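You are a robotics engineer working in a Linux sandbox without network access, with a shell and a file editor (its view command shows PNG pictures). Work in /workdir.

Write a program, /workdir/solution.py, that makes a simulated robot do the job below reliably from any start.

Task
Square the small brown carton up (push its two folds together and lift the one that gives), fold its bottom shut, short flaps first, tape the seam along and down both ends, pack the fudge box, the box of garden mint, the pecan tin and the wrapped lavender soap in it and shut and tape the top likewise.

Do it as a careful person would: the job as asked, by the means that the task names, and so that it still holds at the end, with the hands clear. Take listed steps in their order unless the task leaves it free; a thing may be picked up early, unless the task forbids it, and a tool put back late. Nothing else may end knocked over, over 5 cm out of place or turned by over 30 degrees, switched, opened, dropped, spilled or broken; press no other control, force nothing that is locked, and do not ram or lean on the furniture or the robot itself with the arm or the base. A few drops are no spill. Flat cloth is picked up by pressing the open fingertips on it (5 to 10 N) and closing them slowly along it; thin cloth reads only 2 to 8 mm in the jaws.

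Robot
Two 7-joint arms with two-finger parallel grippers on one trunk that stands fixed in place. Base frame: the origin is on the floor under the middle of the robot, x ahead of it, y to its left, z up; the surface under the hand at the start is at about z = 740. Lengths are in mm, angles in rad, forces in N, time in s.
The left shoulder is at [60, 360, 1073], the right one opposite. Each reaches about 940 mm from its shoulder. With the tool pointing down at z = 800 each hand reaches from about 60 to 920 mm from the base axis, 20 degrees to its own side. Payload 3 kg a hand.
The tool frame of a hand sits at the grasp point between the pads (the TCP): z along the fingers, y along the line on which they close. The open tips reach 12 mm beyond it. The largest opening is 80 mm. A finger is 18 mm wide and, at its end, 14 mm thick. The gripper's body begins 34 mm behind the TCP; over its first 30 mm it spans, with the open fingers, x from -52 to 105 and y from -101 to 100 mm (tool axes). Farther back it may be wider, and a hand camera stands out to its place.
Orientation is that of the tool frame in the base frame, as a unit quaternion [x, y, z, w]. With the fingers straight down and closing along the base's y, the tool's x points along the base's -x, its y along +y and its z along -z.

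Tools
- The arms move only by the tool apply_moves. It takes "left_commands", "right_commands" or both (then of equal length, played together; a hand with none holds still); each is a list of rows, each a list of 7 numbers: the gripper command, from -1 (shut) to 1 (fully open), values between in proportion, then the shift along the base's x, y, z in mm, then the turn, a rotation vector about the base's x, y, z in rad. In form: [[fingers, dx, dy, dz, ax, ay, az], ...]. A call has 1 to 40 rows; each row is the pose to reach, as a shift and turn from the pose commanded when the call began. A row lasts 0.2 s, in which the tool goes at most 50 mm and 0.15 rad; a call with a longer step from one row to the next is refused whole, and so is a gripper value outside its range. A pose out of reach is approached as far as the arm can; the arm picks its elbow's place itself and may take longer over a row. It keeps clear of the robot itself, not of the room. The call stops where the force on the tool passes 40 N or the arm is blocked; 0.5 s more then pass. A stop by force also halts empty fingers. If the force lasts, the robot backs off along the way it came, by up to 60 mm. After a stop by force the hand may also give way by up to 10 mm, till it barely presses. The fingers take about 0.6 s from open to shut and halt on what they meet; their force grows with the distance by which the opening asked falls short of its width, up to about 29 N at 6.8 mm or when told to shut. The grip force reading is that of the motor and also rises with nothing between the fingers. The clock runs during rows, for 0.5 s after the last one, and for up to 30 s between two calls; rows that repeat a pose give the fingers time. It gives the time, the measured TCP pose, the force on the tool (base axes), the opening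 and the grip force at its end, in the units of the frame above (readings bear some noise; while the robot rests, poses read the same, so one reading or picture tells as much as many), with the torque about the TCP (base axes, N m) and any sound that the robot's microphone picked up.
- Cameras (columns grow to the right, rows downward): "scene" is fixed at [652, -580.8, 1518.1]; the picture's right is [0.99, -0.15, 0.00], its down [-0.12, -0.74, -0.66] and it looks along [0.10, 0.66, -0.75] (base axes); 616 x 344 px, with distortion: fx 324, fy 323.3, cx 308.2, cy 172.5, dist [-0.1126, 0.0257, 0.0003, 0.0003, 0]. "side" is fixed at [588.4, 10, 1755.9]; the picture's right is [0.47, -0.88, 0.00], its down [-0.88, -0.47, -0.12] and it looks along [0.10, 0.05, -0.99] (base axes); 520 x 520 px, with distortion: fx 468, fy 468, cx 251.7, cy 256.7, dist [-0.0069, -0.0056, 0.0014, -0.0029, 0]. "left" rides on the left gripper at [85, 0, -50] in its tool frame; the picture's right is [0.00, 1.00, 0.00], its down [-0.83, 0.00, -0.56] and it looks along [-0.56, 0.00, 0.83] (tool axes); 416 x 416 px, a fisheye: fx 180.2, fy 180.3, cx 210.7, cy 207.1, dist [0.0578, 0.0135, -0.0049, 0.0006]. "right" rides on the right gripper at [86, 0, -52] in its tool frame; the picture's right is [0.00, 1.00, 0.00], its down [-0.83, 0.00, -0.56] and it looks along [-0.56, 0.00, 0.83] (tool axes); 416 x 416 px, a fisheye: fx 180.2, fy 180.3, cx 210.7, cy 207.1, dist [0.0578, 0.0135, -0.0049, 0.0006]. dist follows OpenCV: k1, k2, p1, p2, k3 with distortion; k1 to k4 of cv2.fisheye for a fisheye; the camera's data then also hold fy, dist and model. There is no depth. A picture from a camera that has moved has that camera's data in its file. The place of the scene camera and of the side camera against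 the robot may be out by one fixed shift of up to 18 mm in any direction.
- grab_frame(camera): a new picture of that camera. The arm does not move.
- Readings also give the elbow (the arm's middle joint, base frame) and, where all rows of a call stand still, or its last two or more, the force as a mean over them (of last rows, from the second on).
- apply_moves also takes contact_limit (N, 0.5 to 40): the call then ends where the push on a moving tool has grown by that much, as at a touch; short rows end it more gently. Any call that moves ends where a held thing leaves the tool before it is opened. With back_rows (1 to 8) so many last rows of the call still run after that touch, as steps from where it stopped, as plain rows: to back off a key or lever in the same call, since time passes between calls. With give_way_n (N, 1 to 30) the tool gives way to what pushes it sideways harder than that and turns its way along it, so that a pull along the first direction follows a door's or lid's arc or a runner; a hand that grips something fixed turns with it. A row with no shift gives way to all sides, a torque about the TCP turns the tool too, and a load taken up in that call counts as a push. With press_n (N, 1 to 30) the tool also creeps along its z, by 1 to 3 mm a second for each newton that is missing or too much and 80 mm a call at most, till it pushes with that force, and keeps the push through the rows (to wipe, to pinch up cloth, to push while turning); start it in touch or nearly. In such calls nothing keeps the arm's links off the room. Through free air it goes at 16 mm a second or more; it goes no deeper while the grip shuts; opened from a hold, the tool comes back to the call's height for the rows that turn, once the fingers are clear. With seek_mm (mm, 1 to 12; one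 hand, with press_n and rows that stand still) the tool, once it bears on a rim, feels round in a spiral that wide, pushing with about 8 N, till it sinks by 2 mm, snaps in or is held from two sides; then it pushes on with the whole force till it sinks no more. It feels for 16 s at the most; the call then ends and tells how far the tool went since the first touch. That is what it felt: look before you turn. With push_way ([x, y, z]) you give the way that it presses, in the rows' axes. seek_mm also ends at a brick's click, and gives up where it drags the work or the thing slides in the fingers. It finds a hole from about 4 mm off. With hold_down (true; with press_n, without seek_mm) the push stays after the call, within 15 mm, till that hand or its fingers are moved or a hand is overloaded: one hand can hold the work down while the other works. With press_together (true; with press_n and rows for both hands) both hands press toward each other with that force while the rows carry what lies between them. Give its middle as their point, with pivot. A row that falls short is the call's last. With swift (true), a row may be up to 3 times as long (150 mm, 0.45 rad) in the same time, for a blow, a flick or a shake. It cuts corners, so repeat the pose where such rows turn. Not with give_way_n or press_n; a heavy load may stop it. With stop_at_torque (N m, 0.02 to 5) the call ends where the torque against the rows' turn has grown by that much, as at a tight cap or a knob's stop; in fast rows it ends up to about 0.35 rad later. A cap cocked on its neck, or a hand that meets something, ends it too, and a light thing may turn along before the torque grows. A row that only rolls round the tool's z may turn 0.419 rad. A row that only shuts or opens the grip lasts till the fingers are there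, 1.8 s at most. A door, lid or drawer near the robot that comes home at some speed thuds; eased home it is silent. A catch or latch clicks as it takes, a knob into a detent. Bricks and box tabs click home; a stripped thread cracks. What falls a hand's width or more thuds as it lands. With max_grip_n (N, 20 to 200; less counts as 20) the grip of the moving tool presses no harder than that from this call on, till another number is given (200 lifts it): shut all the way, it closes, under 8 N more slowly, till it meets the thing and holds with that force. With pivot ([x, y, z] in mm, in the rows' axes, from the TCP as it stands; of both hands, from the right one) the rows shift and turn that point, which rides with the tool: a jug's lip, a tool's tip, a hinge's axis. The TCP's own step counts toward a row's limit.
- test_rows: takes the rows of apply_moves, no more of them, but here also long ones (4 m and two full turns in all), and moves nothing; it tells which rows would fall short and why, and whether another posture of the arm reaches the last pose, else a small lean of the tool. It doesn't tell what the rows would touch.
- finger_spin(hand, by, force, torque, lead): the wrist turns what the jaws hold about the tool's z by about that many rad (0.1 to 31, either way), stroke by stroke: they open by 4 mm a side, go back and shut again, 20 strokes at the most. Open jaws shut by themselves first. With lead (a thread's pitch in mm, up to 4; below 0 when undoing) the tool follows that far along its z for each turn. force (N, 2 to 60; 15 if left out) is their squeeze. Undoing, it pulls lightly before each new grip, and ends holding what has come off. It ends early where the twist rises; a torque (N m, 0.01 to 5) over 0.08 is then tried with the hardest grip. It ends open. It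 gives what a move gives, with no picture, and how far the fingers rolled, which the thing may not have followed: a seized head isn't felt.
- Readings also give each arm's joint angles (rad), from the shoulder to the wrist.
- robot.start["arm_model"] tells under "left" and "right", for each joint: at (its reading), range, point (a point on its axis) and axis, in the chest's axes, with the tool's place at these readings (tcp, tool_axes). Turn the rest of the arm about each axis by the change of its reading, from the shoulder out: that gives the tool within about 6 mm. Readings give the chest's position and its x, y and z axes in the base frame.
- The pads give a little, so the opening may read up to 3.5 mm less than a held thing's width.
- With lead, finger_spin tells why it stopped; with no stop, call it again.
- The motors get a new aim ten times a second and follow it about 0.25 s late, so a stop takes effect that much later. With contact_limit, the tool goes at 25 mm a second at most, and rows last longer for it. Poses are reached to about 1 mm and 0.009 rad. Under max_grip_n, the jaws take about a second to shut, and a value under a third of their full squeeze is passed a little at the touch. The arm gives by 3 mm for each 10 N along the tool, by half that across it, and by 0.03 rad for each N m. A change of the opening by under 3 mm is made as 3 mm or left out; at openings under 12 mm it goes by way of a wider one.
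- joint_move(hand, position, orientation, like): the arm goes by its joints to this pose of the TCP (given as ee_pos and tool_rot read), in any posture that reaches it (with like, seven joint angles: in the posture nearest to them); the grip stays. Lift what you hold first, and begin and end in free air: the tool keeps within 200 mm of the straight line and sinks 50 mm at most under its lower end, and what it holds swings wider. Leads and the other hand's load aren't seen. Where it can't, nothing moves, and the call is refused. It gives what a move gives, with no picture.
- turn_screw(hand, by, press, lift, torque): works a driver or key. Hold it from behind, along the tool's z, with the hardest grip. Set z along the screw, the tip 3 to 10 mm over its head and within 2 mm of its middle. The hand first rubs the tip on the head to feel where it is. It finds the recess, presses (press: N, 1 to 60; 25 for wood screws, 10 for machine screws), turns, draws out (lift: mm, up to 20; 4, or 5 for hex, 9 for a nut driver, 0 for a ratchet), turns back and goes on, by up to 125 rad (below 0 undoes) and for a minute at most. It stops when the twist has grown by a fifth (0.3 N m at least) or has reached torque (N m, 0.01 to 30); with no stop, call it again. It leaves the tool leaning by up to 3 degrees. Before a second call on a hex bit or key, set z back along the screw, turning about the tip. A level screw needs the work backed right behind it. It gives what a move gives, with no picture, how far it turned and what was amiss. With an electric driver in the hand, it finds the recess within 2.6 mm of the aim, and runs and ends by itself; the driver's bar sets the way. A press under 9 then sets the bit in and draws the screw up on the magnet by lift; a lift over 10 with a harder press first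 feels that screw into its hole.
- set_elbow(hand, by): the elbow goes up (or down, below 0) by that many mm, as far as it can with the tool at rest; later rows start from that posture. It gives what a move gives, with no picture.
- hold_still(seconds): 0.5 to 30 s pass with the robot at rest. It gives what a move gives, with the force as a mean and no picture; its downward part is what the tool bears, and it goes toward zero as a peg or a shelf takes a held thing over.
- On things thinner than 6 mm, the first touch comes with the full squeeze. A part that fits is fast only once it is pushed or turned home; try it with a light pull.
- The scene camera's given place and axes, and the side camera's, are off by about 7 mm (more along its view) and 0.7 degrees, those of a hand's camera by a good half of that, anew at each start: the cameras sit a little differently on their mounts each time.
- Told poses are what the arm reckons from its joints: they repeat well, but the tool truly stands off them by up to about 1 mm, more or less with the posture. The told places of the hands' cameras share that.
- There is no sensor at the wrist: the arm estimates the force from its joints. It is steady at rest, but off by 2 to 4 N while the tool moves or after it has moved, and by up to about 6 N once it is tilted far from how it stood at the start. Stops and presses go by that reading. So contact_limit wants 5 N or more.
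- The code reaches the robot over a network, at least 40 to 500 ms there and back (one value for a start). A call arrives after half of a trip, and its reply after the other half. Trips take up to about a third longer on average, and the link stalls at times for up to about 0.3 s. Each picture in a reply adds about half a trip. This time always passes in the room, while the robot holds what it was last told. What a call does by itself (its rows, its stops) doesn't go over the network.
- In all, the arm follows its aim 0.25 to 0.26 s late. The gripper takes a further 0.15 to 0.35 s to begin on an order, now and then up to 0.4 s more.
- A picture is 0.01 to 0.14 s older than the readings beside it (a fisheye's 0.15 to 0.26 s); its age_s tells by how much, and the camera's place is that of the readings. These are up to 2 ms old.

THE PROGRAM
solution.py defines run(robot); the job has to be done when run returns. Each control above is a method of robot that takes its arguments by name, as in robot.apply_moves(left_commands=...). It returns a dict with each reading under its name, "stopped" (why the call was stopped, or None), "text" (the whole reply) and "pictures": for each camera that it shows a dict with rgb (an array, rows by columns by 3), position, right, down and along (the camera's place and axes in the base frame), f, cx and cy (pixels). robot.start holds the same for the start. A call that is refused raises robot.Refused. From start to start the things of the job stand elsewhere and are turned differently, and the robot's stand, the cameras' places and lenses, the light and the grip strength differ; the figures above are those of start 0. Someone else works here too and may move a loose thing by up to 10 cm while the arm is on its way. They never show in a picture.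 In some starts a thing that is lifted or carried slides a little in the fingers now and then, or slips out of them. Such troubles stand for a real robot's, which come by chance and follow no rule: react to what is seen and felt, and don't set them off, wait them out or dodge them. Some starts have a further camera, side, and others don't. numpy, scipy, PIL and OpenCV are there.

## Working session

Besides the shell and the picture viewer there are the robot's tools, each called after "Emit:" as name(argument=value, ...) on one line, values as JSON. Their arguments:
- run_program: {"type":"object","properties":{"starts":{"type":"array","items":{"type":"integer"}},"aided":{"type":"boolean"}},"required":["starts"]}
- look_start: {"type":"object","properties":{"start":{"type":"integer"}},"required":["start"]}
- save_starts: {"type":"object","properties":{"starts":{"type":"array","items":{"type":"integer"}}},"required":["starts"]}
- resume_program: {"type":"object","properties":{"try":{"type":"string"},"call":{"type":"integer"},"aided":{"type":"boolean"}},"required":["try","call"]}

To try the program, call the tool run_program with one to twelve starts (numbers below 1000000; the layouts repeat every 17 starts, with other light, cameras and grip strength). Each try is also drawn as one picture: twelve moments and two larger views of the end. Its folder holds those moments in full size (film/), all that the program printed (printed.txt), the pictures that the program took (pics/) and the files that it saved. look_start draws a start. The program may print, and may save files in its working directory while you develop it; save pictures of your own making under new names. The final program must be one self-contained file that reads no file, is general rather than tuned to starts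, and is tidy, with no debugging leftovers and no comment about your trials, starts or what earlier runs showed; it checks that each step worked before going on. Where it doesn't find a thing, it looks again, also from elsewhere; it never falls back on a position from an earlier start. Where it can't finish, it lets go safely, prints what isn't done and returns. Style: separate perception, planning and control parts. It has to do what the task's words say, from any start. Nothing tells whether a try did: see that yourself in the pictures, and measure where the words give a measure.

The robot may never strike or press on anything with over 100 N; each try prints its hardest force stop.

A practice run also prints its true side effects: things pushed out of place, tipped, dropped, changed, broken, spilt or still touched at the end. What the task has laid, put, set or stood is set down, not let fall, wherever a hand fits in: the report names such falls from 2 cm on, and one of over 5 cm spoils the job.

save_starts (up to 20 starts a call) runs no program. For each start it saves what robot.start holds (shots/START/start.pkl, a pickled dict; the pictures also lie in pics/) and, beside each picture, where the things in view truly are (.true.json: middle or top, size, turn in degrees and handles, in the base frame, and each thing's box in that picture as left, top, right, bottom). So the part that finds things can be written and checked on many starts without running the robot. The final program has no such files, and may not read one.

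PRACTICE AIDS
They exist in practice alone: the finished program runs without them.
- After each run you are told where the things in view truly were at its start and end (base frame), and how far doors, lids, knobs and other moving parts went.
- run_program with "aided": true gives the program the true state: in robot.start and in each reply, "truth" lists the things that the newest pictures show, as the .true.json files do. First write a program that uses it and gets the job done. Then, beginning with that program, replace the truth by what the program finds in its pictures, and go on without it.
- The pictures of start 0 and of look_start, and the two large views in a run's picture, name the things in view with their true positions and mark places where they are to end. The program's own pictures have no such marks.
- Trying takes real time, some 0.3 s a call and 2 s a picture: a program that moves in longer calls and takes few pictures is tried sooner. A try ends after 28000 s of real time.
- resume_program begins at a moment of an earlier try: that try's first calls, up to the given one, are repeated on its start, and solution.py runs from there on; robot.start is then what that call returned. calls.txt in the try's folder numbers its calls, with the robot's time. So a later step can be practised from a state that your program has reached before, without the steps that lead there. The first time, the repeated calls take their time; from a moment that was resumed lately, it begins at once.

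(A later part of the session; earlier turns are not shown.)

```bash
cd /workdir; cat src/e_control.py; sed -n 1,330p src/f_job.py
```

```text
# ======================================================================================
# Control
# ======================================================================================

ABOVE_THINGS, SINKING_STEP = 1000.0, 17.0
MID_TWIST = {'left': -78.0, 'right': 62.0}
USUAL_JOINTS = {'left': [-0.1, 0.0, 0.6, 2.0, 0.4, 0.8, -0.9],
                'right': [0.8, -0.3, -0.7, 2.2, 0.2, 0.9, -1.2]}
HAND_FORWARD_JOINTS = [0.6, 0.45, 0.0, 2.45, -2.3, 1.4, 1.4]


def swing_and_twist(hand, R):
    """A rotation as its swing from straight down and its twist within the wrist's range."""
    axis = np.cross(-Z, R[:, 2])
    size = np.linalg.norm(axis)
    swing = axis / size * math.atan2(size, -R[2, 2]) if size > 1e-9 else axis
    rest = Rotation.from_rotvec(-swing).as_matrix() @ R @ DOWN.T
    twist = wrap(heading_of(rest[:, 0]) - MID_TWIST[hand]) + MID_TWIST[hand]
    return vec(swing[0], swing[1], twist)


def turning(hand, start, end):
    """The rotation at a share of the way between two, never through the wrist's stop."""
    if min(start[2, 2], end[2, 2]) > -0.5:
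        whole = Rotation.from_matrix(end @ start.T).as_rotvec()
        return lambda share: Rotation.from_rotvec(whole * share).as_matrix() @ start
    a, b = swing_and_twist(hand, start), swing_and_twist(hand, end)

    def rotation(share):
        x, y, twist = a + (b - a) * share
        return Rotation.from_rotvec((x, y, 0)).as_matrix() @ about(Z, twist) @ DOWN
    return rotation


def angle_between(A, B):
    return Rotation.from_matrix(B @ A.T).magnitude()


class Arms:
    """Moves the hands through poses and keeps the newest readings."""

    def __init__(self, robot):
        self.robot = robot
        self.reading = robot.start
        self.heard = []
        self.aim = {hand: self.measured(hand) for hand in HANDS}

    def measured(self, hand):
        R = Rotation.from_quat(self.reading[hand + '_tool_rot']).as_matrix()
        return Pose(vec(*self.reading[hand + '_ee_pos']), R, self.width(hand))

    def width(self, hand):
        return self.reading[hand + '_gripper_width']

    def force(self, hand):
        return vec(*self.reading[hand + '_ft_force'])

    def joints(self, hand):
        return list(self.reading[hand + '_joint angles'])

    def holds(self, hand):
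        return self.aim[hand].grip == 0 and self.width(hand) > 12

    def move(self, left=None, right=None, step=47.0, turn=0.135, may_stop=False, **options):
        """Takes the hands through a pose or a list of poses each; says if they got there."""
        ways = {hand: [way] if isinstance(way, Pose) else list(way)
                for hand, way in zip(HANDS, (left, right)) if way is not None}
        rows = self._rows(ways, step, turn)
        self.heard = []
        for first in range(0, max(map(len, rows.values())), 40):
            fault = self._play({hand: rows[hand][first:first + 40] for hand in rows}, options)
            if fault and may_stop:
                return False
            if fault:
                raise fault
        return True

    def move_one(self, hand, way, **options):
        return self.move(**{hand: way}, **options)

    def move_pairs(self, pairs, **options):
        return self.move([pair[0] for pair in pairs], [pair[1] for pair in pairs], **options)

    def set_grip(self, hand, grip, **options):
        self.move_one(hand, self.aim[hand].opened(grip), **options)

    def wait(self, seconds):
        self.reading = self.robot.hold_still(seconds=seconds)

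    def swing(self, hand, pose, joints=None):
        """Takes a hand through free air by its joints, into the usual posture or the one given."""
        try:
            self.reading = self.robot.joint_move(
                hand=hand, position=pose.p.tolist(), like=joints or USUAL_JOINTS[hand],
                orientation=Rotation.from_matrix(pose.R).as_quat().tolist())
        except self.robot.Refused as refusal:
            raise OutOfReach(str(refusal)) from None
        fault = self.reading['stopped']
        self.aim[hand] = (self.measured(hand) if fault else pose).opened(self.aim[hand].grip)
        if fault:
            raise Trouble(fault)

    def travel(self, left=None, right=None):
        """Takes the hands through free air: straight, or by their joints where these run out."""
        try:
            self.move(left, right)
        except OutOfReach:
            for hand, pose in zip(HANDS, (left, right)):
                if pose:
                    self.swing(hand, pose)

    def unwind(self, hand):
        """Puts the arm back in its usual posture, with the hand where it is."""
        if abs(self.joints(hand)[2] - USUAL_JOINTS[hand][2]) > 0.45:
            with suppress(OutOfReach):
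                self.swing(hand, self.aim[hand])

    def picture(self, hand):
        return self.robot.grab_frame(camera=hand)['pictures'][hand]

    def _rows(self, ways, step, turn):
        rows = {hand: [] for hand in ways}
        last = {hand: self.aim[hand] for hand in ways}
        for k in range(max(map(len, ways.values()))):
            goal = {hand: way[min(k, len(way) - 1)] for hand, way in ways.items()}
            turns = {hand: turning(hand, last[hand].R, goal[hand].R) for hand in ways}
            count = 1
            for hand in ways:
                samples = [turns[hand](i / 6) for i in range(7)]
                rate = 6 * max(map(angle_between, samples, samples[1:]))
                shift = goal[hand].p - last[hand].p
                sinking = -shift[2] / SINKING_STEP * (goal[hand].p[2] < ABOVE_THINGS)
                count = max(count, math.ceil(max(np.linalg.norm(shift) / step, rate / turn, sinking)))
            for hand in ways:
                a, b = last[hand], goal[hand]
                rows[hand] += [Pose(a.p + (b.p - a.p) * i / count, turns[hand](i / count), b.grip)
                               for i in range(1, count + 1)]
            last = goal
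        return rows

    def _play(self, rows, options):
        """One call of the robot; gives what went wrong in it, if anything did."""
        commands = {}
        for hand, poses in rows.items():
            aim = self.aim[hand]
            commands[hand + '_commands'] = [
                [float(np.clip(pose.grip / 40 - 1, -1, 1)), *(pose.p - aim.p).tolist(),
                 *Rotation.from_matrix(pose.R @ aim.R.T).as_rotvec().tolist()] for pose in poses]
        self.reading = self.robot.apply_moves(**commands, **options)
        text = self.reading['text']
        for line in text.splitlines():
            if 'heard:' in line:
                self.heard += line.split('heard:')[1].replace(',', ' ').split()
        fault = self.reading['stopped'] and Trouble(self.reading['stopped'])
        for hand, poses in rows.items():
            self.aim[hand] = poses[-1]
            miss = np.linalg.norm(self.measured(hand).p - poses[-1].p)
            if not fault and 'out of reach' in text and miss > 6:
                fault = OutOfReach('a hand could not reach its place')
        if fault:
            for hand in rows:
                self.aim[hand] = self.measured(hand).opened(self.aim[hand].grip)
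        return fault


# ======================================================================================
# The job
# ======================================================================================

CARRYING = 985.0
FAR_DOWN, NEAR_DOWN = 44.0, 47.0
TAPING_READY = (142, -FAR_DOWN, 108)


def raised(poses, by):
    return [pose.shifted(Z * by) for pose in poses]


class Job:
    def __init__(self, robot):
        self.arms = Arms(robot)
        self.cameras = {}
        self.table = self.carton = self.gun = None
        self.items = {}

    def steps(self):
        return [('finding the things', self.survey),
                ('squaring the carton', self.square),
                ('standing the carton up', self.stand_up),
                ('folding the bottom shut', self.fold_shut),
                ('taping the bottom', self.tape),
                ('turning the carton over', self.turn_over),
                ('opening the top', self.open_top),
                *[(f'packing the {each.kind.name}', partial(self.pack, each)) for each in PACKINGS],
                ('folding the top shut', self.fold_shut),
                ('taping the top', self.tape)]

    # ---- looking, trying again and letting go

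    def view(self, hand):
        picture = self.arms.picture(hand)
        if hand not in self.cameras:
            self.cameras[hand] = Camera(picture)
        return View(picture, self.cameras[hand])

    def view_from(self, hand, pose):
        self.arms.travel(**{hand: pose})
        return self.view(hand)

    def views_from(self, poses):
        self.arms.travel(*poses)
        return [self.view(hand) for hand in HANDS]

    def look(self, *others, loose=range(4)):
        """Finds the carton anew: where it should be, or else as it was or may have become."""
        for side in (110, 140, 85):
            views = self.views_from(watching_poses(self.carton, side))
            found = find_carton(views, [self.carton, *others], loose)
            if found:
                self.carton = found
                for hand in HANDS:
                    self.arms.unwind(hand)
                return
        raise Trouble('the carton is not to be seen')

    def seek(self, name, hand, find):
        """Looks for a thing from high up, from one place after another."""
        for shift in SURVEY_SHIFTS:
            pose = surveying(hand, shift)
            found = find([self.view_from(hand, pose)], pose.p + X * 110, (320, 280))
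            if found:
                return found
        raise Trouble(f'the {name} is not to be seen')

    def locate(self, name, hand, find, thing, close_looks):
        """Finds a thing from close by; where it is gone from its last place, seeks it first."""
        for _ in range(3):
            poses = close_looks(thing)
            self.arms.travel(**{hand: within_reach(hand, poses[0].at_height(CARRYING + 50))})
            views = [self.view_from(hand, pose) for pose in poses]
            found = find(views, place_of(thing), (120, 120))
            if found and distance(found, thing) < 40:
                return found
            thing = found or self.seek(name, hand, find)
        raise Trouble(f'the {name} is not to be seen from close by')

    def attempt(self, act):
        try:
            act()
        except Trouble as trouble:
            print(f'Starting the step anew: {trouble}.')
            self.withdraw()

    def until(self, done, act, tries=3, loose=range(4), outcomes=()):
        """Does something to the carton and looks at it, until it is as wanted."""
        for _ in range(tries):
            if done():
                return
            before = self.carton
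            self.attempt(act)
            self.look(before, *outcomes, loose=loose)
        if not done():
            raise Trouble('the carton does not come out as it should')

    @contextmanager
    def squeezing(self):
        """Parts the hands if anything goes wrong while the carton is between them."""
        try:
            yield
        except Trouble:
            left, right = map(self.arms.aim.get, HANDS)
            apart = unit(at_height(left.p - right.p, 0)) * 60
            self.arms.move(left.shifted(apart + Z * 25), right.shifted(Z * 25 - apart),
                           step=15, may_stop=True)
            raise

    def withdraw(self):
        """Sets down what the hands hold, opens them a little and draws them back and up."""
        arms = self.arms
        for hand in filter(arms.holds, HANDS):
            arms.move_one(hand, arms.aim[hand].at_height(TABLE + 20), contact_limit=8, may_stop=True)
        poses = [arms.measured(hand) for hand in HANDS]
        poses = [pose.opened(min(80, pose.grip + 14)) for pose in poses]
        arms.move(*poses, may_stop=True)
        poses = [pose.shifted(-pose.R[:, 2] * 40) for pose in poses]
        arms.move(*poses, step=15, may_stop=True)
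        arms.move(*[within_reach(hand, pose.at_height(max(pose.p[2], 1050)))
                    for hand, pose in zip(HANDS, poses)], step=25, may_stop=True)

    def make_room_for(self, hand):
        other = HANDS[hand == 'left']
        self.arms.travel(**{other: parked(other)})

    # ---- finding the things

    def survey(self):
        views = self.find_carton_and_calibrate()
        self.gun = (find_gun(views[1:], (700, -420), (200, 200))
                    or self.seek('tape gun', 'right', find_gun))
        for kind in KINDS:
            self.items[kind] = (find_item(kind, views[:1], (680, 220), (220, 220))
                                or self.seek(kind.name, 'left', partial(find_item, kind)))
        self.table = Table(views, self.carton, tray_under(self.items.values()))

    def find_carton_and_calibrate(self):
        for shift in SURVEY_SHIFTS:
            self.cameras = {}
            views = self.views_from([surveying(hand, shift) for hand in HANDS])
            carton = find_flat_carton(views)
            if carton:
                close = [view for poses in calibration_poses(carton) for view in self.views_from(poses)]
                self.carton = calibrate(views + close, carton)
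                if all(agreement([view], self.carton) > 0.5 for view in views + close):
                    return views
        raise Trouble('the flat carton is not to be seen')

    # ---- squaring and standing up

    def square(self):
        self.until(lambda: self.carton.corner > 75, self.place_or_push, 8, ())

    def place_or_push(self):
        flat = with_corner(self.carton, 2)
        goal = squaring_place(self.table, flat, 1 + self.carton.corner / 5)
        if goal == flat:
            self.push_folds()
        else:
            self.drag(flat, goal)

    def drag(self, carton, goal):
        arms = self.arms
        way = sliding_way(self.table, carton, goal)
        way = way[np.abs(way[:, 2] - way[0, 2]) <= 60]
        pairs = dragging(carton, way)
        down = flattening(carton, pairs[0], self.carton.corner)
        arms.move_pairs([raised(down[0], 120), raised(down[0], 15)])
        arms.move_pairs(down, step=5.5)
        arms.move_pairs([flattening(carton.moved(*place), pair, 2)[0]
                         for place, pair in zip(way, pairs)], step=10, turn=0.05)
        self.carton = carton.moved(*way[-1, :2], wrap(way[-1, 2]))
        arms.move(*raised(pairs[-1], 130))

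    def push_folds(self):
        arms, corner = self.arms, self.carton.corner
        plan = Squaring(self.carton)
        arms.move(*raised(plan.both(corner, -20), 120))
        arms.move(*raised(plan.both(corner, -10), 15))
        arms.move(*plan.both(corner, -10), step=5)
        self.carton = plan.squared
        with self.squeezing():
            if corner < 20:
                self.break_creases(plan)
            self.open_tube(plan, max(corner, 25))
        self.overbend(plan)

    def break_creases(self, plan):
        """Pushes the folds together while one is lifted, then lets the tube sink partway back."""
        arms = self.arms
        arms.move(*plan.both(2, 14), step=3)
        corners = (*range(4, 21, 2), *range(23, 81, 3))
        squeezes = np.interp(corners, (6, 12, 20, 30, 40, 55), (14, 11, 6, 3, 2, 1))
        arms.move_pairs(list(map(plan.both, corners, squeezes)))
        arms.move_pairs([plan.both(corner, -3) for corner in range(76, 19, -4)])

    def open_tube(self, plan, first):
        """Opens the tube to a right angle with the right hand over its fold, and holds it down."""
        arms = self.arms
        arms.move(right=[arms.aim['right'].shifted(plan.u * 8 + Z * 40), plan.clawing(first, 10, 30)])
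        arms.move(right=plan.clawing(first, 10, 3), step=15)
        corners = np.arange(88, first - 1, -3)[::-1]
        squeezes = np.interp(corners, (20, 40, 55), (4, 2, 1))
        arms.move_pairs([(plan.pushing(corner, squeeze), plan.clawing(corner, -squeeze - corner / 22.5, 1))
                         for corner, squeeze in zip(corners, squeezes)])
        for _ in range(2):
            arms.move(plan.pushing(88, -20), plan.clawing(88, -5, -10), step=1.2, may_stop=True)
        arms.move(left=plan.pushing(88, -30))
        if arms.force('right')[2] < 8:
            raise Trouble('the tube sank back')
        arms.move(left=plan.pushing(88, -50).shifted(Z * 160), step=30)

    def overbend(self, plan):
        """Leans the tube well past square, so that it springs back to square."""
        arms = self.arms
        arms.move(right=list(map(plan.overbending, (100, 110, 120, 130, 136), (-10, -10, -8, -6, -6))),
                  step=6)
        arms.move(right=[plan.overbending(corner, 1).shifted(plan.u * 5)
                         for corner in (125, 110, 95, 85)], step=6)
        arms.move(right=arms.aim['right'].shifted(Z * 90 + plan.u * 10))

    def stand_up(self):
        def pull_square():
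            goal = working_place(self.table, self.carton, ACROSS, 150)
            self.move_by_flap('right', LEFT_SIDE, self.carton.u, *squaring_slide(self.carton, goal))
        self.until(lambda: self.carton.stance != LYING, self.tip_up)
        self.until(lambda: self.carton.corner > 74, pull_square)

    def tip_up(self):
        arms, carton = self.arms, self.carton
        pinch, way = standing_up(carton)
        standing = replace(carton, stance=ON_FLAPS)
        goal = working_place(self.table, standing, ACROSS, 150)
        ready = pinch.shifted(-carton.v * 50).opened(50)
        self.make_room_for('right')
        arms.swing('right', ready.shifted(Z * 160), HAND_FORWARD_JOINTS)
        arms.move(right=ready)
        arms.move(right=pinch.opened(50), step=20)
        self.pinch('right')
        arms.move(right=way + carrying(way[-1], standing, *squaring_slide(standing, goal)))
        self.carton = goal
        self.let_flap_go('right')

    def pinch(self, hand):
        self.arms.set_grip(hand, 0, max_grip_n=200)
        if not 0.5 < self.arms.width(hand) < 8:
            raise Trouble('no flap is between the fingers')

    def let_flap_go(self, hand):
        pose = self.arms.aim[hand].opened(50)
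        self.arms.move_one(hand, pose)
        self.arms.move_one(hand, pose.shifted(Z * 90))

    # ---- folding

    def fold_shut(self):
        self.carton = self.carton.facing((ACROSS + ALONG) / 2)
        self.until(lambda: min(self.carton.flaps[k] for k in SHORT_FLAPS) > 78, self.fold_short_flaps)
        goal = working_place(self.table, self.carton, ALONG, 205)
        self.until(lambda: is_at(self.carton, goal) and self.carton.flaps[RIGHT_SIDE] > -15,
                   lambda: self.move_by_flap('right', RIGHT_SIDE, self.carton.u, goal),
                   loose=LONG_FLAPS)
        self.until(lambda: self.carton.flaps[LEFT_SIDE] > -15,
                   lambda: self.move_by_flap('left', LEFT_SIDE, -self.carton.u), loose=LONG_FLAPS)
        self.until(lambda: min(self.carton.flaps[k] for k in LONG_FLAPS) > 22, self.fold_long_flaps,
                   loose=LONG_FLAPS)

    def fold_short_flaps(self):
        """Bends both short flaps far into the carton, so that they spring back to about level."""
        arms, carton = self.arms, self.carton
        first = min(0, *(carton.flaps[k] for k in SHORT_FLAPS))
        ready = on_short_flaps(carton, first, 15)
        arms.move_pairs([raised(ready, 80), ready])
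        arms.move_pairs([on_short_flaps(carton, angle)
                         for angle in (*np.arange(first, 90, 6), *np.linspace(90, 158, 14))])
        arms.wait(10)
        back = [on_short_flaps(carton, angle, 2, 36) for angle in np.linspace(158, 70, 7)]
        arms.move_pairs([*back, raised(back[-1], 130)])
        self.carton = carton.with_flaps(SHORT_FLAPS, 88)

    def move_by_flap(self, hand, flap, camera_way, *stations):
        """Pinches a flap and sets it upright, and slides the carton by it through the stations."""
        arms, carton = self.arms, self.carton
        angle = max(carton.flaps[flap], -55)

        def at(angle, out=55):
            return pinching(carton, flap, angle, camera_way, out).shifted(camera_way * (0 if stations else 55))
        self.make_room_for(hand)
        arms.move_one(hand, [at(angle, 130).shifted(Z * 40).opened(76), at(angle, 105).opened(76)])
        arms.move_one(hand, at(angle).opened(76), step=15)
        self.pinch(hand)
        if angle < -12:
            arms.move_one(hand, [at(each) for each in np.arange(angle, 28, 5)] + [at(28)] * 10)
            angle = 28
        way = [at(each) for each in np.linspace(angle, 0, 2 + int(abs(angle) / 5))]
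        arms.move_one(hand, way + carrying(way[-1], carton, *stations))
        self.carton = carton.with_flaps([flap], 0).moved(*place_of((carton, *stations)[-1]))
        self.let_flap_go(hand)

    def fold_long_flaps(self):
        arms, carton = self.arms, self.carton
        first = min(0, *(carton.flaps[k] for k in LONG_FLAPS))
        ready = on_long_flaps(carton, first, 20)
        arms.move_pairs([raised(ready, 80), ready])
        arms.move_pairs([on_long_flaps(carton, angle) for angle in np.linspace(first, 90, 20)])
        arms.wait(5)
        back = [on_long_flaps(carton, angle, 3) for angle in np.linspace(85, 20, 12)]
        arms.move_pairs([*back, raised(back[-1], 90)])
        self.carton = carton.with_flaps(LONG_FLAPS, 38)

    # ---- taping

    def tape(self):
        home = self.find_gun()
        for _ in range(4):
            self.attempt(self.tape_seam)
            self.bring_gun_home(home)
            if self.is_taped():
                return
            self.fold_shut()
            self.make_room_for('left')
        raise Trouble('the tape does not lie along the seam and down both ends')

    def is_taped(self):
        self.look(loose=LONG_FLAPS)
```

```bash
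cd /workdir; sed -n 330,610p src/f_job.py; cat dev/x3.py; cat dev/mk.py
```

```text
        self.look(loose=LONG_FLAPS)
        views = self.views_from(tape_watching_poses(self.carton))
        shut = fit_carton(views, self.carton.with_flaps(LONG_FLAPS, 90), ())
        if min(tape_shares(views, shut)) < 0.7:
            return False
        self.carton = shut
        return True

    def tape_seam(self):
        arms = self.arms
        hold = holding_shut(self.carton)
        arms.move(left=[hold.shifted(Z * 110), hold.shifted(Z * 60)])
        self.hold_down(hold)
        way = gun_raising(self.find_gun())
        self.grip_gun(way[0])
        gripped = self.view('right')
        arms.move(right=way)
        try:
            for pose in (way[-1], taping(self.carton, *TAPING_READY).shifted(-self.carton.v * 130)):
                arms.move(right=pose)
                if handle_has_slid(gripped, self.view('right')):
                    raise Trouble('the tape gun has slid in the fingers')
            with self.gun_at_carton(way[-1]):
                self.lay_tape(hold)
        finally:
            if arms.holds('right'):
                self.lay_gun_down(way[::-1])

    @contextmanager
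    def gun_at_carton(self, back):
        """Lifts the gun over the carton and takes it back if anything goes wrong meanwhile."""
        arms = self.arms
        posture, high = arms.joints('right'), self.carton.top[2] + 260
        try:
            yield
        except Trouble:
            if arms.holds('right'):
                arms.move(right=arms.aim['right'].at_height(high), step=20, may_stop=True)
                arms.swing('right', back.at_height(high), posture)
            raise

    def lay_gun_down(self, way):
        """Takes the gun along its way, allowing for how far it has slid through the fingers."""
        now = self.arms.aim['right']
        slide = handle_slide(self.view('right'), now)
        self.arms.move(right=[now.shifted(Z * slide / 4),
                              *(pose.shifted(pose.R[:, 0] * slide) for pose in way)])
        self.let_gun_go()

    def hold_down(self, pose):
        """Presses the left hand on the carton, firmly enough to keep it from sliding."""
        free = self.arms.force('left')[2]
        for depth in (6, 9, 12):
            self.arms.move(left=pose.shifted(-Z * depth), step=6)
            if self.arms.force('left')[2] - free > 12:
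                return

    def lay_tape(self, hold):
        """Up the far end, along the seam and down the near end; drawing away cuts the tape."""
        arms, carton = self.arms, self.carton
        at, through = partial(taping, carton), partial(taping_way, carton)
        arms.move(right=[at(*TAPING_READY), at(128, -FAR_DOWN, 108)])
        far = self.press_tape_on(lambda along: at(along, -FAR_DOWN, 108), range(108, 95, -3), 14)
        arms.move(right=through((far, -FAR_DOWN, 108), (far - 1, -8, 108), (far - 2, 0, 85),
                                (98, 4, 55), (80, 6, 55)), step=5)
        steady = steadying(carton)
        arms.move(left=[hold.shifted(Z * 30 - carton.u * 20),
                        steady.shifted(Z * 50 + carton.v * 60 - carton.u * 70), steady.shifted(Z * 15)])
        self.hold_down(steady)
        arms.move(right=[at(0, 7, 55), at(-95, 7, 55)], step=6)
        arms.move(right=through((-95, 7, 55), (-108, 8, 55), (-121, 7, 30), (-123, -12, -20)), step=8)
        near = self.press_tape_on(lambda along: at(along, -12, -20), range(-117, -104, 3), 4.5)
        arms.move(right=at(near, -NEAR_DOWN, -20), step=3)
        arms.move(right=through((near, -NEAR_DOWN, -20), (-135, -NEAR_DOWN, -10),
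                                (-160, -NEAR_DOWN, 25), (-220, -40, 45)), step=12)
        self.carton = carton.with_flaps(LONG_FLAPS, 90)
        arms.move(steady.shifted(Z * 110 + carton.v * 60),
                  [at(-155, 30, 65), at(-90, 30, 65).shifted(-carton.v * 160)])

    def press_tape_on(self, pose_at, places, push):
        """Brings the roller up to a wall till the tape is heard to take or the push is felt."""
        free = self.arms.force('right')
        for place in places:
            self.arms.move(right=[pose_at(place)] * 2, step=3)
            if 'rip' in self.arms.heard or abs((self.arms.force('right') - free) @ self.carton.u) > push:
                break
        return place

    def find_gun(self):
        self.gun = self.locate('tape gun', 'right', find_gun, self.gun,
                               partial(gun_close_looks, self.carton))
        return self.gun

    def come_down_on(self, pose):
        """Takes the right hand over the pose and down to it, feeling its way at the end."""
        arms = self.arms
        arms.travel(right=within_reach('right', pose.at_height(max(arms.aim['right'].p[2], 940))))
        arms.move(right=pose.shifted(Z * 55))
        return arms.move(right=pose, contact_limit=10, may_stop=True)

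    def grip_gun(self, grip):
        if not self.come_down_on(grip.opened(44)):
            raise Trouble("the fingers do not get past the gun's handle")
        self.arms.set_grip('right', 0, max_grip_n=200)
        if abs(self.arms.width('right') - GUN_HANDLE) > 4:
            raise Trouble("the gun's handle is not between the fingers")

    def let_gun_go(self):
        pose = self.arms.aim['right'].opened(44)
        self.arms.move(right=pose)
        self.arms.move(right=[pose.shifted(Z * 120),
                              within_reach('right', pose.opened(80).at_height(1040))])

    def bring_gun_home(self, home):
        """If the gun has come to lie elsewhere or has fallen over, gets it back to its place."""
        self.make_room_for('right')
        for _ in range(7):
            gun = self.find_gun()
            if is_at(gun, home) and gun.stance == ON_PLATE:
                return
            self.attempt(partial(self.shift_gun, home))
        raise Trouble('the tape gun does not get back to its place')

    def shift_gun(self, home):
        arms, gun = self.arms, self.gun
        clear = gun_turning_place(self.carton, home)
        if gun.stance == ON_BACK:
            self.pull_gun(*gun_toppling(gun, self.carton))
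        elif min(distance(gun, clear), distance(gun, home)) > 80:
            self.pull_gun(*gun_pulling(gun, clear, self.carton))
            self.gun = clear
        elif gun.stance == PLATE_UP:
            way = gun_flipping(gun, clear)
            self.grip_gun(way[0])
            arms.move(right=way, step=20)
            self.gun = clear
        else:
            way = gun_sliding(gun, clear, home)
            self.grip_gun(way[0])
            arms.move(right=way)
            self.gun = home
        self.let_gun_go()

    def pull_gun(self, press, pull):
        self.come_down_on(press)
        self.arms.move(right=[press, press.shifted(pull)], step=10)

    # ---- turning over and opening

    def turn_over(self):
        goal = working_place(self.table, self.carton, ALONG, 205)
        self.look(loose=())
        self.until(lambda: is_at(self.carton, goal), partial(self.shove, goal), 4, ())
        on_end = Rolling(self.carton).after
        self.until(lambda: self.carton.stance == UPRIGHT, self.roll_over, loose=(),
                   outcomes=(on_end, Rolling(on_end).after))

    def shove(self, goal):
        way = shoving(self.carton, goal)
        self.make_room_for('right')
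        self.arms.move(right=[way[0].shifted(Z * 100), way[0].shifted(Z * 20)])
        self.arms.move(right=way, step=8)
        self.arms.move(right=way[-1].shifted(Z * 100))
        self.carton = goal

    def roll_over(self):
        arms = self.arms
        plan = Rolling(self.carton)
        arms.move(*plan.hands(plan.start + Z * 150, 0, 50))
        while self.carton.stance != UPRIGHT:
            plan = Rolling(self.carton)
            down = plan.after.centre + Z
            arms.move(*plan.hands(plan.start, 0, 20))
            with self.squeezing():
                arms.move(*plan.hands(plan.start, 0, -5), step=8)
                arms.move_pairs(plan.way(-5), step=15)
                arms.move(*plan.hands(down, 90, -5), step=10)
            arms.move(*plan.hands(down, 90, 20), step=8)
            self.carton = plan.after
        arms.move(*plan.hands(down + Z * 200, 90, 60))

    def open_top(self):
        self.look()
        self.until(lambda: max(self.carton.flaps[k] for k in LONG_FLAPS) < -55, self.spread_long_flaps)
        goal = packing_place(self.table, self.carton, self.items)
        self.until(lambda: is_at(self.carton, goal),
                   lambda: self.move_by_flap('right', FAR_END, -self.carton.v, goal))

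    def spread_long_flaps(self):
        arms, carton = self.arms, self.carton
        first = max(carton.flaps[k] for k in LONG_FLAPS)
        ready = inside_long_flaps(carton, first, 10)
        arms.move(*raised(ready, 70))
        arms.move(*ready, step=15)
        arms.move_pairs([inside_long_flaps(carton, angle) for angle in np.linspace(first, -125, 26)])
        arms.wait(3)
        back = [inside_long_flaps(carton, angle, 4) for angle in range(-115, -44, 10)]
        arms.move_pairs([*back, raised(back[-1], 90)])
        self.carton = carton.with_flaps(LONG_FLAPS, -70)

    # ---- packing

    def pack(self, packing):
        for _ in range(4):
            self.attempt(partial(self.bring, packing))
            self.look()
            if self.is_packed(packing):
                return
        raise Trouble('it does not get into the carton')

    def is_packed(self, packing):
        self.make_room_for('left')
        item = packing.packed(self.carton)
        for side in (10, -40):
            view = self.view_from('left', looking('left', item.point(0, 0, item.foot), 90 + side, 30, 300))
            if find_item(item.kind, [view], place_of(item), (24, 24), self.carton.blocks(), item.foot):
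                return True
        return False

    def bring(self, packing):
        arms = self.arms
        self.make_room_for('left')
        grip = self.pick_up(packing)
        try:
            self.put_in(packing)
        except Trouble:
            if arms.holds('left'):
                arms.move(left=[arms.aim['left'].at_height(CARRYING), grip.at_height(CARRYING),
                                grip.shifted(Z * 20)], step=30, may_stop=True)
            raise

    def pick_up(self, packing):
        arms, kind = self.arms, packing.kind
        self.items[kind] = self.locate(kind.name, 'left', partial(find_item, kind), self.items[kind],
                                       partial(packing.close_looks, self.carton))
        aimed = packing.grip(self.items[kind], self.carton)
        for aside in (0, 3.5, -3.5):
            grip = aimed.shifted(aimed.R[:, 1] * aside)
            arms.move(left=grip.shifted(Z * 25))
            if arms.move(left=grip, contact_limit=8, may_stop=True):
                break
        else:
            raise Trouble(f'the fingers do not get past the {kind.name}')
        arms.set_grip('left', 0, max_grip_n=20)
        if abs(arms.width('left') - packing.span) > 5:
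            raise Trouble(f'the {kind.name} is not between the fingers')
        grip = grip.opened(0)
        arms.move(left=grip.shifted(Z * 30), step=15)
        return grip

    def put_in(self, packing):
        arms = self.arms
        way = packing.way_in(self.carton)
        arms.move(left=within_reach('left', arms.aim['left'].at_height(CARRYING)))
        arms.travel(left=way[0].at_height(CARRYING))
        arms.move(left=way[0], step=15)
        arms.move(left=way, step=8)
        release = way[-1].opened(min(80, packing.span + 14))
        arms.move(left=release)
        arms.move(left=release.shifted(Z * 30), step=10)
        arms.move(left=release.at_height(CARRYING), step=25)


def run(robot):
    job = Job(robot)
    steps = job.steps()
    for k, (name, step) in enumerate(steps):
        try:
            step()
        except (Trouble, robot.Refused) as trouble:
            print(f'Stopped while {name}: {trouble}.')
            print('Not done: ' + ', '.join(name for name, _ in steps[k:]) + '.')
            job.withdraw()
            return
    print('The carton is packed and taped.')

import random
def tq(self):
    for h in HANDS: self.view(h)
    t=DEV['T'].get('blue tape gun'); return t and (t['centre'],t['yaw'],t['tilt'])
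def probe(self):
    arms=self.arms; rnd=random.Random(int(self.robot_seed)); home=self.find_gun()
    for n in range(DROPS):
        c=self.carton; hold=holding_shut(c)
        arms.move(left=[hold.shifted(Z*110),hold.shifted(Z*60)]); self.hold_down(hold)
        way=gun_raising(self.find_gun()); self.grip_gun(way[0]); arms.move(right=way)
        ready=taping(c,*TAPING_READY); beside=ready.shifted(-c.v*130); back=taping(c,-90,30,65).shifted(-c.v*160)
        kind=rnd.choice(['in','in','in','ready','back'])
        if kind=='in': rows=arms._rows({'right':[beside]},47,.135)['right']; k=rnd.randint(len(rows)//2,len(rows))
        elif kind=='ready': arms.move(right=beside); rows=arms._rows({'right':[ready]},47,.135)['right']; k=rnd.randint(1,len(rows))
        else:
            arms.move(left=hold.shifted(Z*120)); arms.move(right=back); rows=arms._rows({'right':[way[-1]]},47,.135)['right']; k=rnd.randint(1,len(rows))
        r=rows[:k]+[rows[k-1]]*4; j=max(0,k-4); r[j:]=[p.opened(27) for p in r[j:]]
        arms._play({'right':r},{}); arms.wait(1.5); arms.aim['right']=arms.aim['right'].opened(0); arms.move(right=arms.aim['right'],may_stop=True)
        print('DROP',n,kind,k,len(rows),'#%d'%DEV['n'],'at',arms.aim['right'].p,'w',arms.width('right'))
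        if arms.holds('right'):
            self.attempt(lambda:self.lay_gun_down(way[::-1]))
        self.withdraw()
        self.bring_gun_home(home); self.look(loose=LONG_FLAPS)
        print('  RECOVERED; carton moved',place_of(self.carton)-place_of(c))
        self.fold_shut(); self.make_room_for('left')
Job.tape=probe
_init=Job.__init__
def init(self,robot): _init(self,robot); self.robot_seed=int(robot.start['pictures']['scene']['rgb'].astype(int).sum()) if 'scene' in robot.start.get('pictures',{}) else 1
Job.__init__=init
_shift=Job.shift_gun
def shift(self,home): print('   shift',self.gun.stance,place_of(self.gun),'beyond %.0f'%self.carton.beyond(self.gun.part(*GUN_CORE),LENGTH,WIDTH)); _shift(self,home)
Job.shift_gun=shift
DROPS=6
"""mk.py [last=N] [truth=1] [from=RUN:CALL] [loud=N] [extra=file] | final"""
import sys,glob,pickle,base64
a=dict(x.split('=') for x in sys.argv[1:] if '=' in x)
src=''.join(open(f).read() for f in sorted(glob.glob('/workdir/src/[a-z]_*.py')))
if 'final' not in sys.argv:
    state=None; first=0; call=0
    if 'from' in a:
        r,call=a['from'].split(':'); S=pickle.load(open(glob.glob(f'/workdir/runs/{r}*/states.pkl')[0],'rb')); call=int(call); first,s=S[call]; state=base64.b64encode(pickle.dumps(s)).decode()
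    src+="\nUSE_TRUTH=%s; FIRST=%s; LAST=%s; LOUD=%s; CALL0=%d\nSTATE=%r\n"%(a.get('truth',0),a.get('first',first),a.get('last',99),a.get('loud',22),call,state)+open('/workdir/dev/hook.py').read()
    if 'extra' in a: src+=open(a['extra']).read()
compile(src,'s','exec'); open('/workdir/solution.py','w').write(src)
```

```bash
cd /workdir; cat src/c_perception.py
```

```text
# ======================================================================================
# Perception
# ======================================================================================

FINGERS_IN_PICTURE = np.array([(0, 416), (0, 300), (70, 290), (115, 240), (160, 245), (160, 322),
                               (262, 322), (262, 245), (305, 240), (350, 290), (416, 300),
                               (416, 416)], np.int32)
HUES = {'card': (49.5, 75, 0.12, 0.75), 'table': (15, 49.5, 0.1, 0.8), 'red': (-35, 14, 0.5, 9),
        'green': (92, 175, 0.15, 9), 'purple': (-95, -35, 0.15, 9), 'blue': (-160, -100, 0.18, 9),
        'orange': (35, 72, 0.75, 9)}
LABELLED = ('red', 'green', 'purple')


def ramp(value, middle, width):
    return np.clip((value - middle) / width + 0.5, 0, 1)


def closed(image, size):
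    return cv2.morphologyEx(image, cv2.MORPH_CLOSE, np.ones((size, size)))


def hulls(mask):
    """The convex hull of each cluster of marked pixels."""
    clusters, _ = cv2.findContours(closed(mask.astype(np.uint8), 31), cv2.RETR_EXTERNAL,
                                   cv2.CHAIN_APPROX_SIMPLE)
    filled = np.zeros(mask.shape, np.float32)
    for cluster in clusters:
        cv2.fillConvexPoly(filled, cv2.convexHull(cluster), 1)
    return filled


def sample(image, pixels):
    """The image's values at these pixels, which may come in any shape."""
    flat = pixels.reshape(-1, 2).astype(np.float32)
    padded = np.resize(flat, (len(flat) // 1024 + 1, 1024, 2))
    values = cv2.remap(image, padded, None, cv2.INTER_LINEAR, borderMode=cv2.BORDER_REPLICATE)
    return values.reshape(-1, *image.shape[2:])[:len(flat)].reshape(
        pixels.shape[:-1] + image.shape[2:])


class Camera:
    """What is learnt about a hand's camera: its colour cast and how it sits on its mount."""

    def __init__(self, picture):
        palm = np.median(picture['rgb'][350:380, 150:270].reshape(-1, 3), 0)
        self.balance = (palm.mean() / palm).astype(np.float32)
        self.mount = np.zeros(6)


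class View:
    """A picture of a hand's camera."""

    def __init__(self, picture, camera):
        self.picture, self.camera = picture, camera
        self.rgb = cv2.GaussianBlur(picture['rgb'].astype(np.float32), (0, 0), 0.7) * camera.balance
        red, green, blue = np.log(cv2.GaussianBlur(self.rgb, (0, 0), 0.7) + 3).transpose(2, 0, 1)
        self.hue = np.degrees(np.arctan2(green - blue, red - green))
        self.saturation = np.hypot(green - blue, red - green)
        self.free = np.zeros(self.hue.shape, np.float32)
        cv2.circle(self.free, (round(picture['cx']), round(picture['cy'])), 198, 1, -1)
        cv2.fillPoly(self.free, [FINGERS_IN_PICTURE], 0)
        self.brightness = green - np.median(green[self.free > 0])
        self.told_axes = np.column_stack([picture['right'], picture['down'], picture['along']])
        self._likeness = {}

    @property
    def eye(self):
        return self.picture['position'] + self.told_axes @ self.camera.mount[:3]

    def project(self, points):
        turn = cv2.Rodrigues(np.radians(self.camera.mount[3:]))[0]
        x, y, z = np.moveaxis((points - self.eye) @ (self.told_axes @ turn), -1, 0)
        r = np.hypot(x, y) + 1e-9
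        angle = np.arctan2(r, z)
        scale = angle * np.polyval([*self.picture['dist'][::-1], 1], angle * angle) / r
        return np.stack([self.picture['cx'] + self.picture['f'] * x * scale,
                         self.picture['cy'] + self.picture['fy'] * y * scale], -1)

    def like(self, colour):
        """How much each pixel looks like a thing of this colour, from 0 to 1."""
        if colour not in self._likeness:
            if colour == 'white':
                likeness = self._whitish()
            else:
                likeness = np.max([self._tinted(each) for each in colour.split(' or ')], 0)
            if colour in LABELLED:
                label = self._whitish() * hulls(likeness > 0.5)
                likeness = closed(np.maximum(likeness, label), 7)
            self._likeness[colour] = likeness
        return self._likeness[colour]

    def _whitish(self):
        """White, or in a shadow at least paler and brighter than what is around it."""
        saturation, brightness = (cv2.GaussianBlur(image, (0, 0), 18)
                                  for image in (self.saturation, self.brightness))
        return (ramp(np.maximum(0.17, 0.7 * saturation), self.saturation, 0.06)
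                * ramp(self.brightness, np.minimum(0, brightness), 0.3))

    def _tinted(self, colour):
        low, high, pale, deep = HUES[colour]
        return (ramp(self.hue, low, 8) * ramp(-self.hue, -high, 8)
                * ramp(self.saturation, pale, 0.08) * ramp(-self.saturation, -deep, 0.1))


class Edges:
    """The points on a model's edges that a view shows, and which of them are on its outline."""

    def __init__(self, view, blocks, cover=(), only=None):
        self.view = view
        eye = view.eye
        parts = []
        for k, (shape, centre, axes) in enumerate(blocks):
            if only is None or k in only:
                rays = shape.points - axes.T @ (eye - centre)
                rim = (rays * shape.faces_a).sum(1) * (rays * shape.faces_b).sum(1) < 0
                out = np.cross(shape.tangents[rim], rays[rim])
                out *= np.sign((out * (shape.faces_a + shape.faces_b)[rim]).sum(1))[:, None]
                parts.append((np.full(rim.sum(), k), shape.points[rim], out @ axes.T))
        self.block, self.local, out = map(np.concatenate, zip(*parts))
        out /= np.linalg.norm(out, axis=1)[:, None] + 1e-9
        points = self.placed(blocks)
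        depth = np.linalg.norm(points - eye, axis=1)

        def gap(rays, among):
            return (np.min([block.entry(eye, rays) for block in among], 0) - 1) * depth
        behind = gap(points + 2.5 * out - eye, blocks)
        shown = ((gap(points - eye, [*blocks, *cover]) > -1) & (behind > 8)
                 & (sample(view.free, view.project(points)) > 0.9))
        self.block, self.local = self.block[shown], self.local[shown]
        self.points, self.out = points[shown], out[shown]
        self.outline = np.isinf(np.minimum(behind, gap(points + 6 * out - eye, blocks)))[shown]
        self.pixels = view.project(self.points)
        normals = view.project(self.points + self.out) - self.pixels
        self.normals = normals / np.linalg.norm(normals, axis=1)[:, None]

    def placed(self, blocks):
        centres = np.array([block.centre for block in blocks])[self.block]
        axes = np.array([block.axes for block in blocks])[self.block]
        return centres + np.einsum('nij,nj->ni', axes, self.local)

    def across(self, image, offsets):
        """The image along the normal of each edge point, so many pixels outward from it."""
        pixels = self.pixels[:, None] + self.normals[:, None] * np.asarray(offsets)[:, None]
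        along = self.normals[:, None, ::-1] * (1.3, -1.3)
        return sum(sample(image, pixels + along * k) for k in (-1, 0, 1)) / 3

    def strength(self, colour, offsets):
        """How clearly the picture has the expected edge at these offsets."""
        inside, outside = (self.across(self.view.rgb, offsets + d) for d in (-0.8, 0.8))
        step = np.linalg.norm(inside - outside, axis=2)
        brightness = self.across(self.view.rgb, [-2, 0, 2]).mean((1, 2))
        like = self.view.like(colour)
        gate = self.across(like, offsets - 2.2) * np.where(
            self.outline[:, None], 1 - self.across(like, offsets + 2.2), 0.7)
        return step / (brightness[:, None] + 30) * (gate + 0.15)

    def support(self):
        """For each point, whether the picture has an edge of card there: below 0 if it hasn't."""
        strength = self.strength('card', np.arange(-1.5, 1.6, 0.75)).max(1)
        return np.minimum(strength / 0.15, 1) - 0.4

    def match(self, colour, reach):
        """Finds the edges in the picture, within reach pixels, and weighs them."""
        offsets = np.arange(-reach - 0.5, reach + 0.6, 0.25)
        strength = self.strength(colour, offsets)
        best = (strength * np.exp(-0.5 * (offsets / reach) ** 2)).argmax(1)
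        rows = np.arange(len(best))
        inside, outside = (self.across(self.view.rgb, offsets + d) for d in (-0.8, 0.8))
        step = np.linalg.norm(inside - outside, axis=2)
        best = np.where(np.abs(offsets - offsets[best, None]) <= 1, step, 0).argmax(1)
        self.found = self.pixels + self.normals * offsets[best, None]
        self.weights = np.sqrt(np.clip(strength[rows, best] / 0.12, 0, 1))

    def misses(self, blocks):
        pixels = self.view.project(self.placed(blocks))
        return ((pixels - self.found) * self.normals).sum(1) * self.weights


def agreement(views, thing, cover=(), only=None):
    """How well the thing's outline parts its colour from the rest: near 1 if it is there."""
    contrasts = []
    for view in views:
        edges = Edges(view, thing.blocks(), cover, only)
        inside, outside = edges.across(view.like(thing.colour), [-2.5, 2.5]).T
        contrasts += list((inside - outside)[edges.outline])
    return np.sum(contrasts) / max(len(contrasts), 20)


def search(views, thing, span, step, turns, cover=()):
    """The place on a grid about the thing where its outline fits the pictures best."""
    xs, ys = (np.arange(-(half // step), half // step + 1) * step for half in span)
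    shifts = grid_of(xs, ys, [0])[:, None]
    likes = [(cv2.GaussianBlur(view.like(thing.colour), (0, 0), 1.0) - 0.3) * view.free
             for view in views]
    best, best_score = thing, -np.inf
    for turn in turns:
        turned = replace(thing, heading=thing.heading + turn)
        scores = np.zeros(len(shifts))
        for view, like in zip(views, likes):
            edges = Edges(view, turned.blocks(), cover)
            chosen = np.flatnonzero(edges.outline)
            if len(chosen) >= 8:
                chosen = chosen[np.linspace(0, len(chosen) - 1, 40).astype(int)]
                for side in (-1, 1):
                    points = edges.points[chosen] + edges.out[chosen] * side * (1 + 0.6 * step)
                    scores -= side * sample(like, view.project(points + shifts)).mean(1)
        if scores.max() > best_score:
            dx, dy, _ = shifts[scores.argmax(), 0]
            best, best_score = turned.moved(thing.x + dx, thing.y + dy, turned.heading), scores.max()
    return best


def refine(views, colour, build, spreads, cover=(), reaches=(5, 3, 2, 1.5)):
    """Fits the changes that build takes, each about as large as its spread, to the edges."""
    changes = np.zeros(len(spreads))
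    for reach in reaches:
        edges = [Edges(view, build(changes).blocks(), cover) for view in views]
        edges = [each for each in edges if len(each.points)]
        for each in edges:
            each.match(colour, reach)

        def misses(trial):
            blocks = build(trial).blocks()
            return np.concatenate([each.misses(blocks) for each in edges] + [np.zeros(0)])
        base = misses(changes)
        slopes = np.column_stack([(misses(changes + nudge) - base) * 100
                                  for nudge in np.diag(spreads / 100)])
        step = np.zeros(len(spreads))
        for _ in range(8):
            weighted = slopes.T / (1 + ((base + slopes @ step) * 3 / reach) ** 2)
            step = -np.linalg.solve(weighted @ slopes + np.eye(len(step)),
                                    weighted @ base + changes / spreads)
        changes = changes + step * spreads
    return build(changes)


def refine_place(views, thing, cover=()):
    def build(changes):
        return thing.moved(*place_of(thing) + changes)
    return refine(views, thing.colour, build, vec(20, 20, 10), cover)


def calibrate(views, carton):
    """Learns how the cameras sit on their mounts from several views of the flat carton."""
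    cameras = list({id(view.camera): view.camera for view in views}.values())

    def build(changes):
        for camera, mount in zip(cameras, changes[3:].reshape(-1, 6)):
            camera.mount = mount
        return carton.moved(*place_of(carton) + changes[:3])
    spreads = np.r_[20, 20, 10, np.tile([3, 3, 3, 0.3, 0.3, 0.3], len(cameras))]
    return refine(views, carton.colour, build, spreads, reaches=(8, 6, 4, 3, 2, 1.5))


def find_flat_carton(views):
    """The flat carton, with +u toward the fold that lifts, which is the farther from the slots."""
    carton = search(views, Carton(700, -100, -90), (200, 350), 16, range(-90, 90, 6))
    carton = refine_place(views, search(views, carton, (16, 16), 4, range(-6, 7, 2)))
    if agreement(views, carton) < 0.5:
        return None

    def slot_darkness(carton):
        along = np.arange(-12, 13)
        points = np.array([[carton.point(WIDTH - (LENGTH + WIDTH) / 2 + u, side * v, TABLE + 9)
                            for side in (1, -1) for v in range(60, 120, 4)] for u in along])
        profiles = [sample(view.brightness, view.project(points)).mean(1) for view in views]
        return sum(np.median(profile) - profile.min() for profile in profiles)
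    return max(carton, replace(carton, heading=wrap(carton.heading + 180)), key=slot_darkness)


MAP_X, MAP_Y, MAP_STEP = 380.0, -700.0, 4.0


class Table:
    """Where the table's front edge is, and how far each place on it is from other things."""

    def __init__(self, views, carton, tray):
        xs, ys = MAP_X + MAP_STEP * np.arange(200), MAP_Y + MAP_STEP * np.arange(300)
        grid = np.stack(np.meshgrid(xs, ys, [TABLE], indexing='ij'), -1)[:, :, 0]
        steps, bare = [], 0
        for view in views:
            pixels = view.project(grid)
            free = sample(view.free, pixels)
            colours = np.log(sample(view.rgb, pixels) + 10)
            steps.append(np.linalg.norm(colours[2:] - colours[:-2], axis=2) * free[1:-1])
            bare = np.maximum(bare, sample(view.like('table'), pixels) * free)
        middle = (ys > -500) & (ys < 300)
        self.edge = xs[1 + np.percentile(sum(steps)[:80, middle], 40, axis=1).argmax()]
        taken = ((bare < 0.3) & (carton.beyond(grid, FLAT_LENGTH, FLAT_WIDTH) > 10)
                 & (grid[..., 0] > self.edge + 12)) | (tray.beyond(grid, TRAY_SIDE, TRAY_SIDE) < 0)
        taken = cv2.morphologyEx(taken.astype(np.uint8), cv2.MORPH_OPEN, np.ones((4, 4), np.uint8))
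        self.distances = cv2.distanceTransform(1 - taken, cv2.DIST_L2, 5) * MAP_STEP

    def room(self, points):
        """The distance of each point from the nearest other thing, seen from above."""
        return sample(self.distances, (points[..., 1::-1] - (MAP_Y, MAP_X)) / MAP_STEP)


def find_item(kind, views, near, span, cover=(), foot=TRAY_FLOOR):
    """The item near this place, or None. In the shade of a cover it need not show as well."""
    turns = [0] if kind is TIN else range(-90, 90, 15)
    item = search(views, Item(near[0], near[1], 0, kind, foot), span, 6, turns, cover)
    item = refine_place(views, search(views, item, (6, 6), 3, (-8, -4, 0, 4, 8), cover), cover)
    return item if agreement(views, item, cover) > kind.agreement * (0.6 if cover else 1) else None


def find_gun(views, near, span):
    """The tape gun near this place, or None. One that has fallen over is traced from its handle."""
    def fit(gun, span):
        return refine_place(views, search(views, gun, span, 3, range(-12, 13, 3)))

    def merit(gun):
        roll, handle = (agreement(views, gun, only=[part]) for part in (0, 1))
        if gun.stance == ON_BACK:
            inside = gun.blocks()[0].shape.points * 0.7 @ gun.axes.T + gun.blocks()[0].centre
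            roll = 0.3 + np.mean([sample(view.like('orange') * view.free, view.project(inside))
                                  for view in views])
        return min(roll, handle)
    gun = fit(search(views, Gun(near[0], near[1], 0), span, 10, range(-180, 180, 10)), (12, 12))
    if merit(gun) > 0.6:
        return gun
    handle = search(views, Handle(near[0], near[1], 0), np.add(span, 100), 8, range(-90, 90, 10))
    for stance in (ON_PLATE, PLATE_UP, ON_BACK):
        gun = max((fit(handle.gun(stance, turn), (30, 30)) for turn in (0, 180)), key=merit)
        if merit(gun) > 0.45:
            return gun
    return None


def handle_has_slid(before, now):
    """Whether the gun's handle lies otherwise in two pictures of the hand that holds it."""
    old, new = (view.like('blue')[10:300, 145:280] > 0.5 for view in (before, now))
    return (old ^ new).sum() > 0.13 * old.sum()


def handle_slide(view, hand):
    """By how many mm less than usual the gun's handle stands out behind the fingers."""
    handle = hand.p + grid_of(range(122), [0], (-13, 15)) @ hand.R.T
    blue = sample(view.like('blue'), view.project(handle)).reshape(-1, 2)
    return float((blue.min(1) < 0.5).sum())


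def scan_flap(views, carton, flap):
    """The carton with this flap at the angle that the pictures bear out best."""
    def support(angle):
        blocks = carton.with_flaps([flap], angle).blocks()
        return (sum(Edges(view, blocks, only=[4 + flap]).support().sum() for view in views)
                - ((angle - carton.flaps[flap]) / 60) ** 2)
    return carton.with_flaps([flap], max(range(-100, 101, 4), key=support))


def with_corner(carton, corner):
    """The lying carton opened to another angle, with the same wall resting where it did."""
    x, y, _ = carton.point(WIDTH / 2 * (cos(corner) - cos(carton.corner)), 0, 0)
    return replace(carton, x=x, y=y, corner=corner)


def fit_carton(views, guess, loose):
    """The carton close to the guess, with the angles of the flaps that may stand anyhow."""
    carton = search(views, guess, (20, 20), 5, range(-9, 10, 3))
    if carton.stance == LYING:
        carton = max((with_corner(carton, corner) for corner in (carton.corner, *range(2, 120, 6))),
                     key=partial(agreement, views))
    carton = refine_place(views, carton)
    for flap in loose:
        carton = scan_flap(views, carton, flap)

    def build(changes):
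        return replace(carton.moved(*place_of(carton) + changes[:3]),
                       corner=carton.corner + changes[3], flaps=tuple(carton.flaps + changes[4:8]),
                       other_flaps=tuple(carton.other_flaps + changes[8:]))
    spreads = np.r_[10, 10, 5, 3, [5 if flap in loose else 1 for flap in range(4)], [1] * 4]
    return refine(views, 'card', build, spreads, reaches=(4, 3, 2, 1.5))


def find_carton(views, guesses, loose):
    """The carton at or near one of the guesses, the likeliest of them first; or None."""
    def merit(carton):
        edges = [Edges(view, carton.blocks()) for view in views]
        inner = sum(each.support()[~each.outline].sum() for each in edges)
        shut = min(carton.flaps[k] for k in LONG_FLAPS) > 80 and not loose
        tape = tape_shares(views, carton)[0] - 0.3 if shut else 0
        return agreement(views, carton) + inner / 500 + 0.4 * tape
    stances = {guess.stance: guess for guess in reversed(guesses)}
    fits = [max((fit_carton(views, guess, loose) for guess in stances.values()), key=merit)]
    if agreement(views, fits[0]) > 0.66:
        return fits[0]
    if guesses[0].stance == LYING:
        guesses = [replace(guesses[0], corner=corner) for corner in (2, 22, 40, 60, 86)]
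    elif guesses[0].corner < 80:
        guesses = [*guesses, replace(guesses[0], corner=86)]
    rough = [search(views, guess, (156, 156), 12, range(-50, 51, 10)) for guess in guesses]
    rough = [search(views, each, (12, 12), 4, (-4, 0, 4)) for each in rough]
    rough.sort(key=partial(agreement, views), reverse=True)
    fits += [fit_carton(views, guess, loose) for guess in rough[:3]]
    best = max(fits, key=merit)
    return best if agreement(views, best) > 0.55 else None


def tape_shares(views, carton):
    """On what share of the seam and of its run down each end the pictures show tape."""
    top, u = carton.top, carton.u
    seam = [top + u * along for along in range(-95, 96, 10)]
    ends = [[top + side * u * (LENGTH / 2 + CARD) - Z * down for down in range(12, 41, 4)]
            for side in (1, -1)]
    shares = []
    for points, normal in zip((seam, *ends), (Z, u, -u)):
        points = np.array(points)[:, None] + carton.v * vec(-8, 8, -48, 48)[:, None]
        taped = np.zeros(len(points), bool)
        for view in views:
            if unit(view.eye - points.mean((0, 1))) @ normal > 0.15:
                red, _, blue = np.moveaxis(np.log(sample(view.rgb, view.project(points)) + 3), -1, 0)
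                warmth = red - blue
                taped |= warmth[:, :2].min(1) - warmth[:, 2:].mean(1) > 0.15
        shares.append(taped.mean())
    return shares
```

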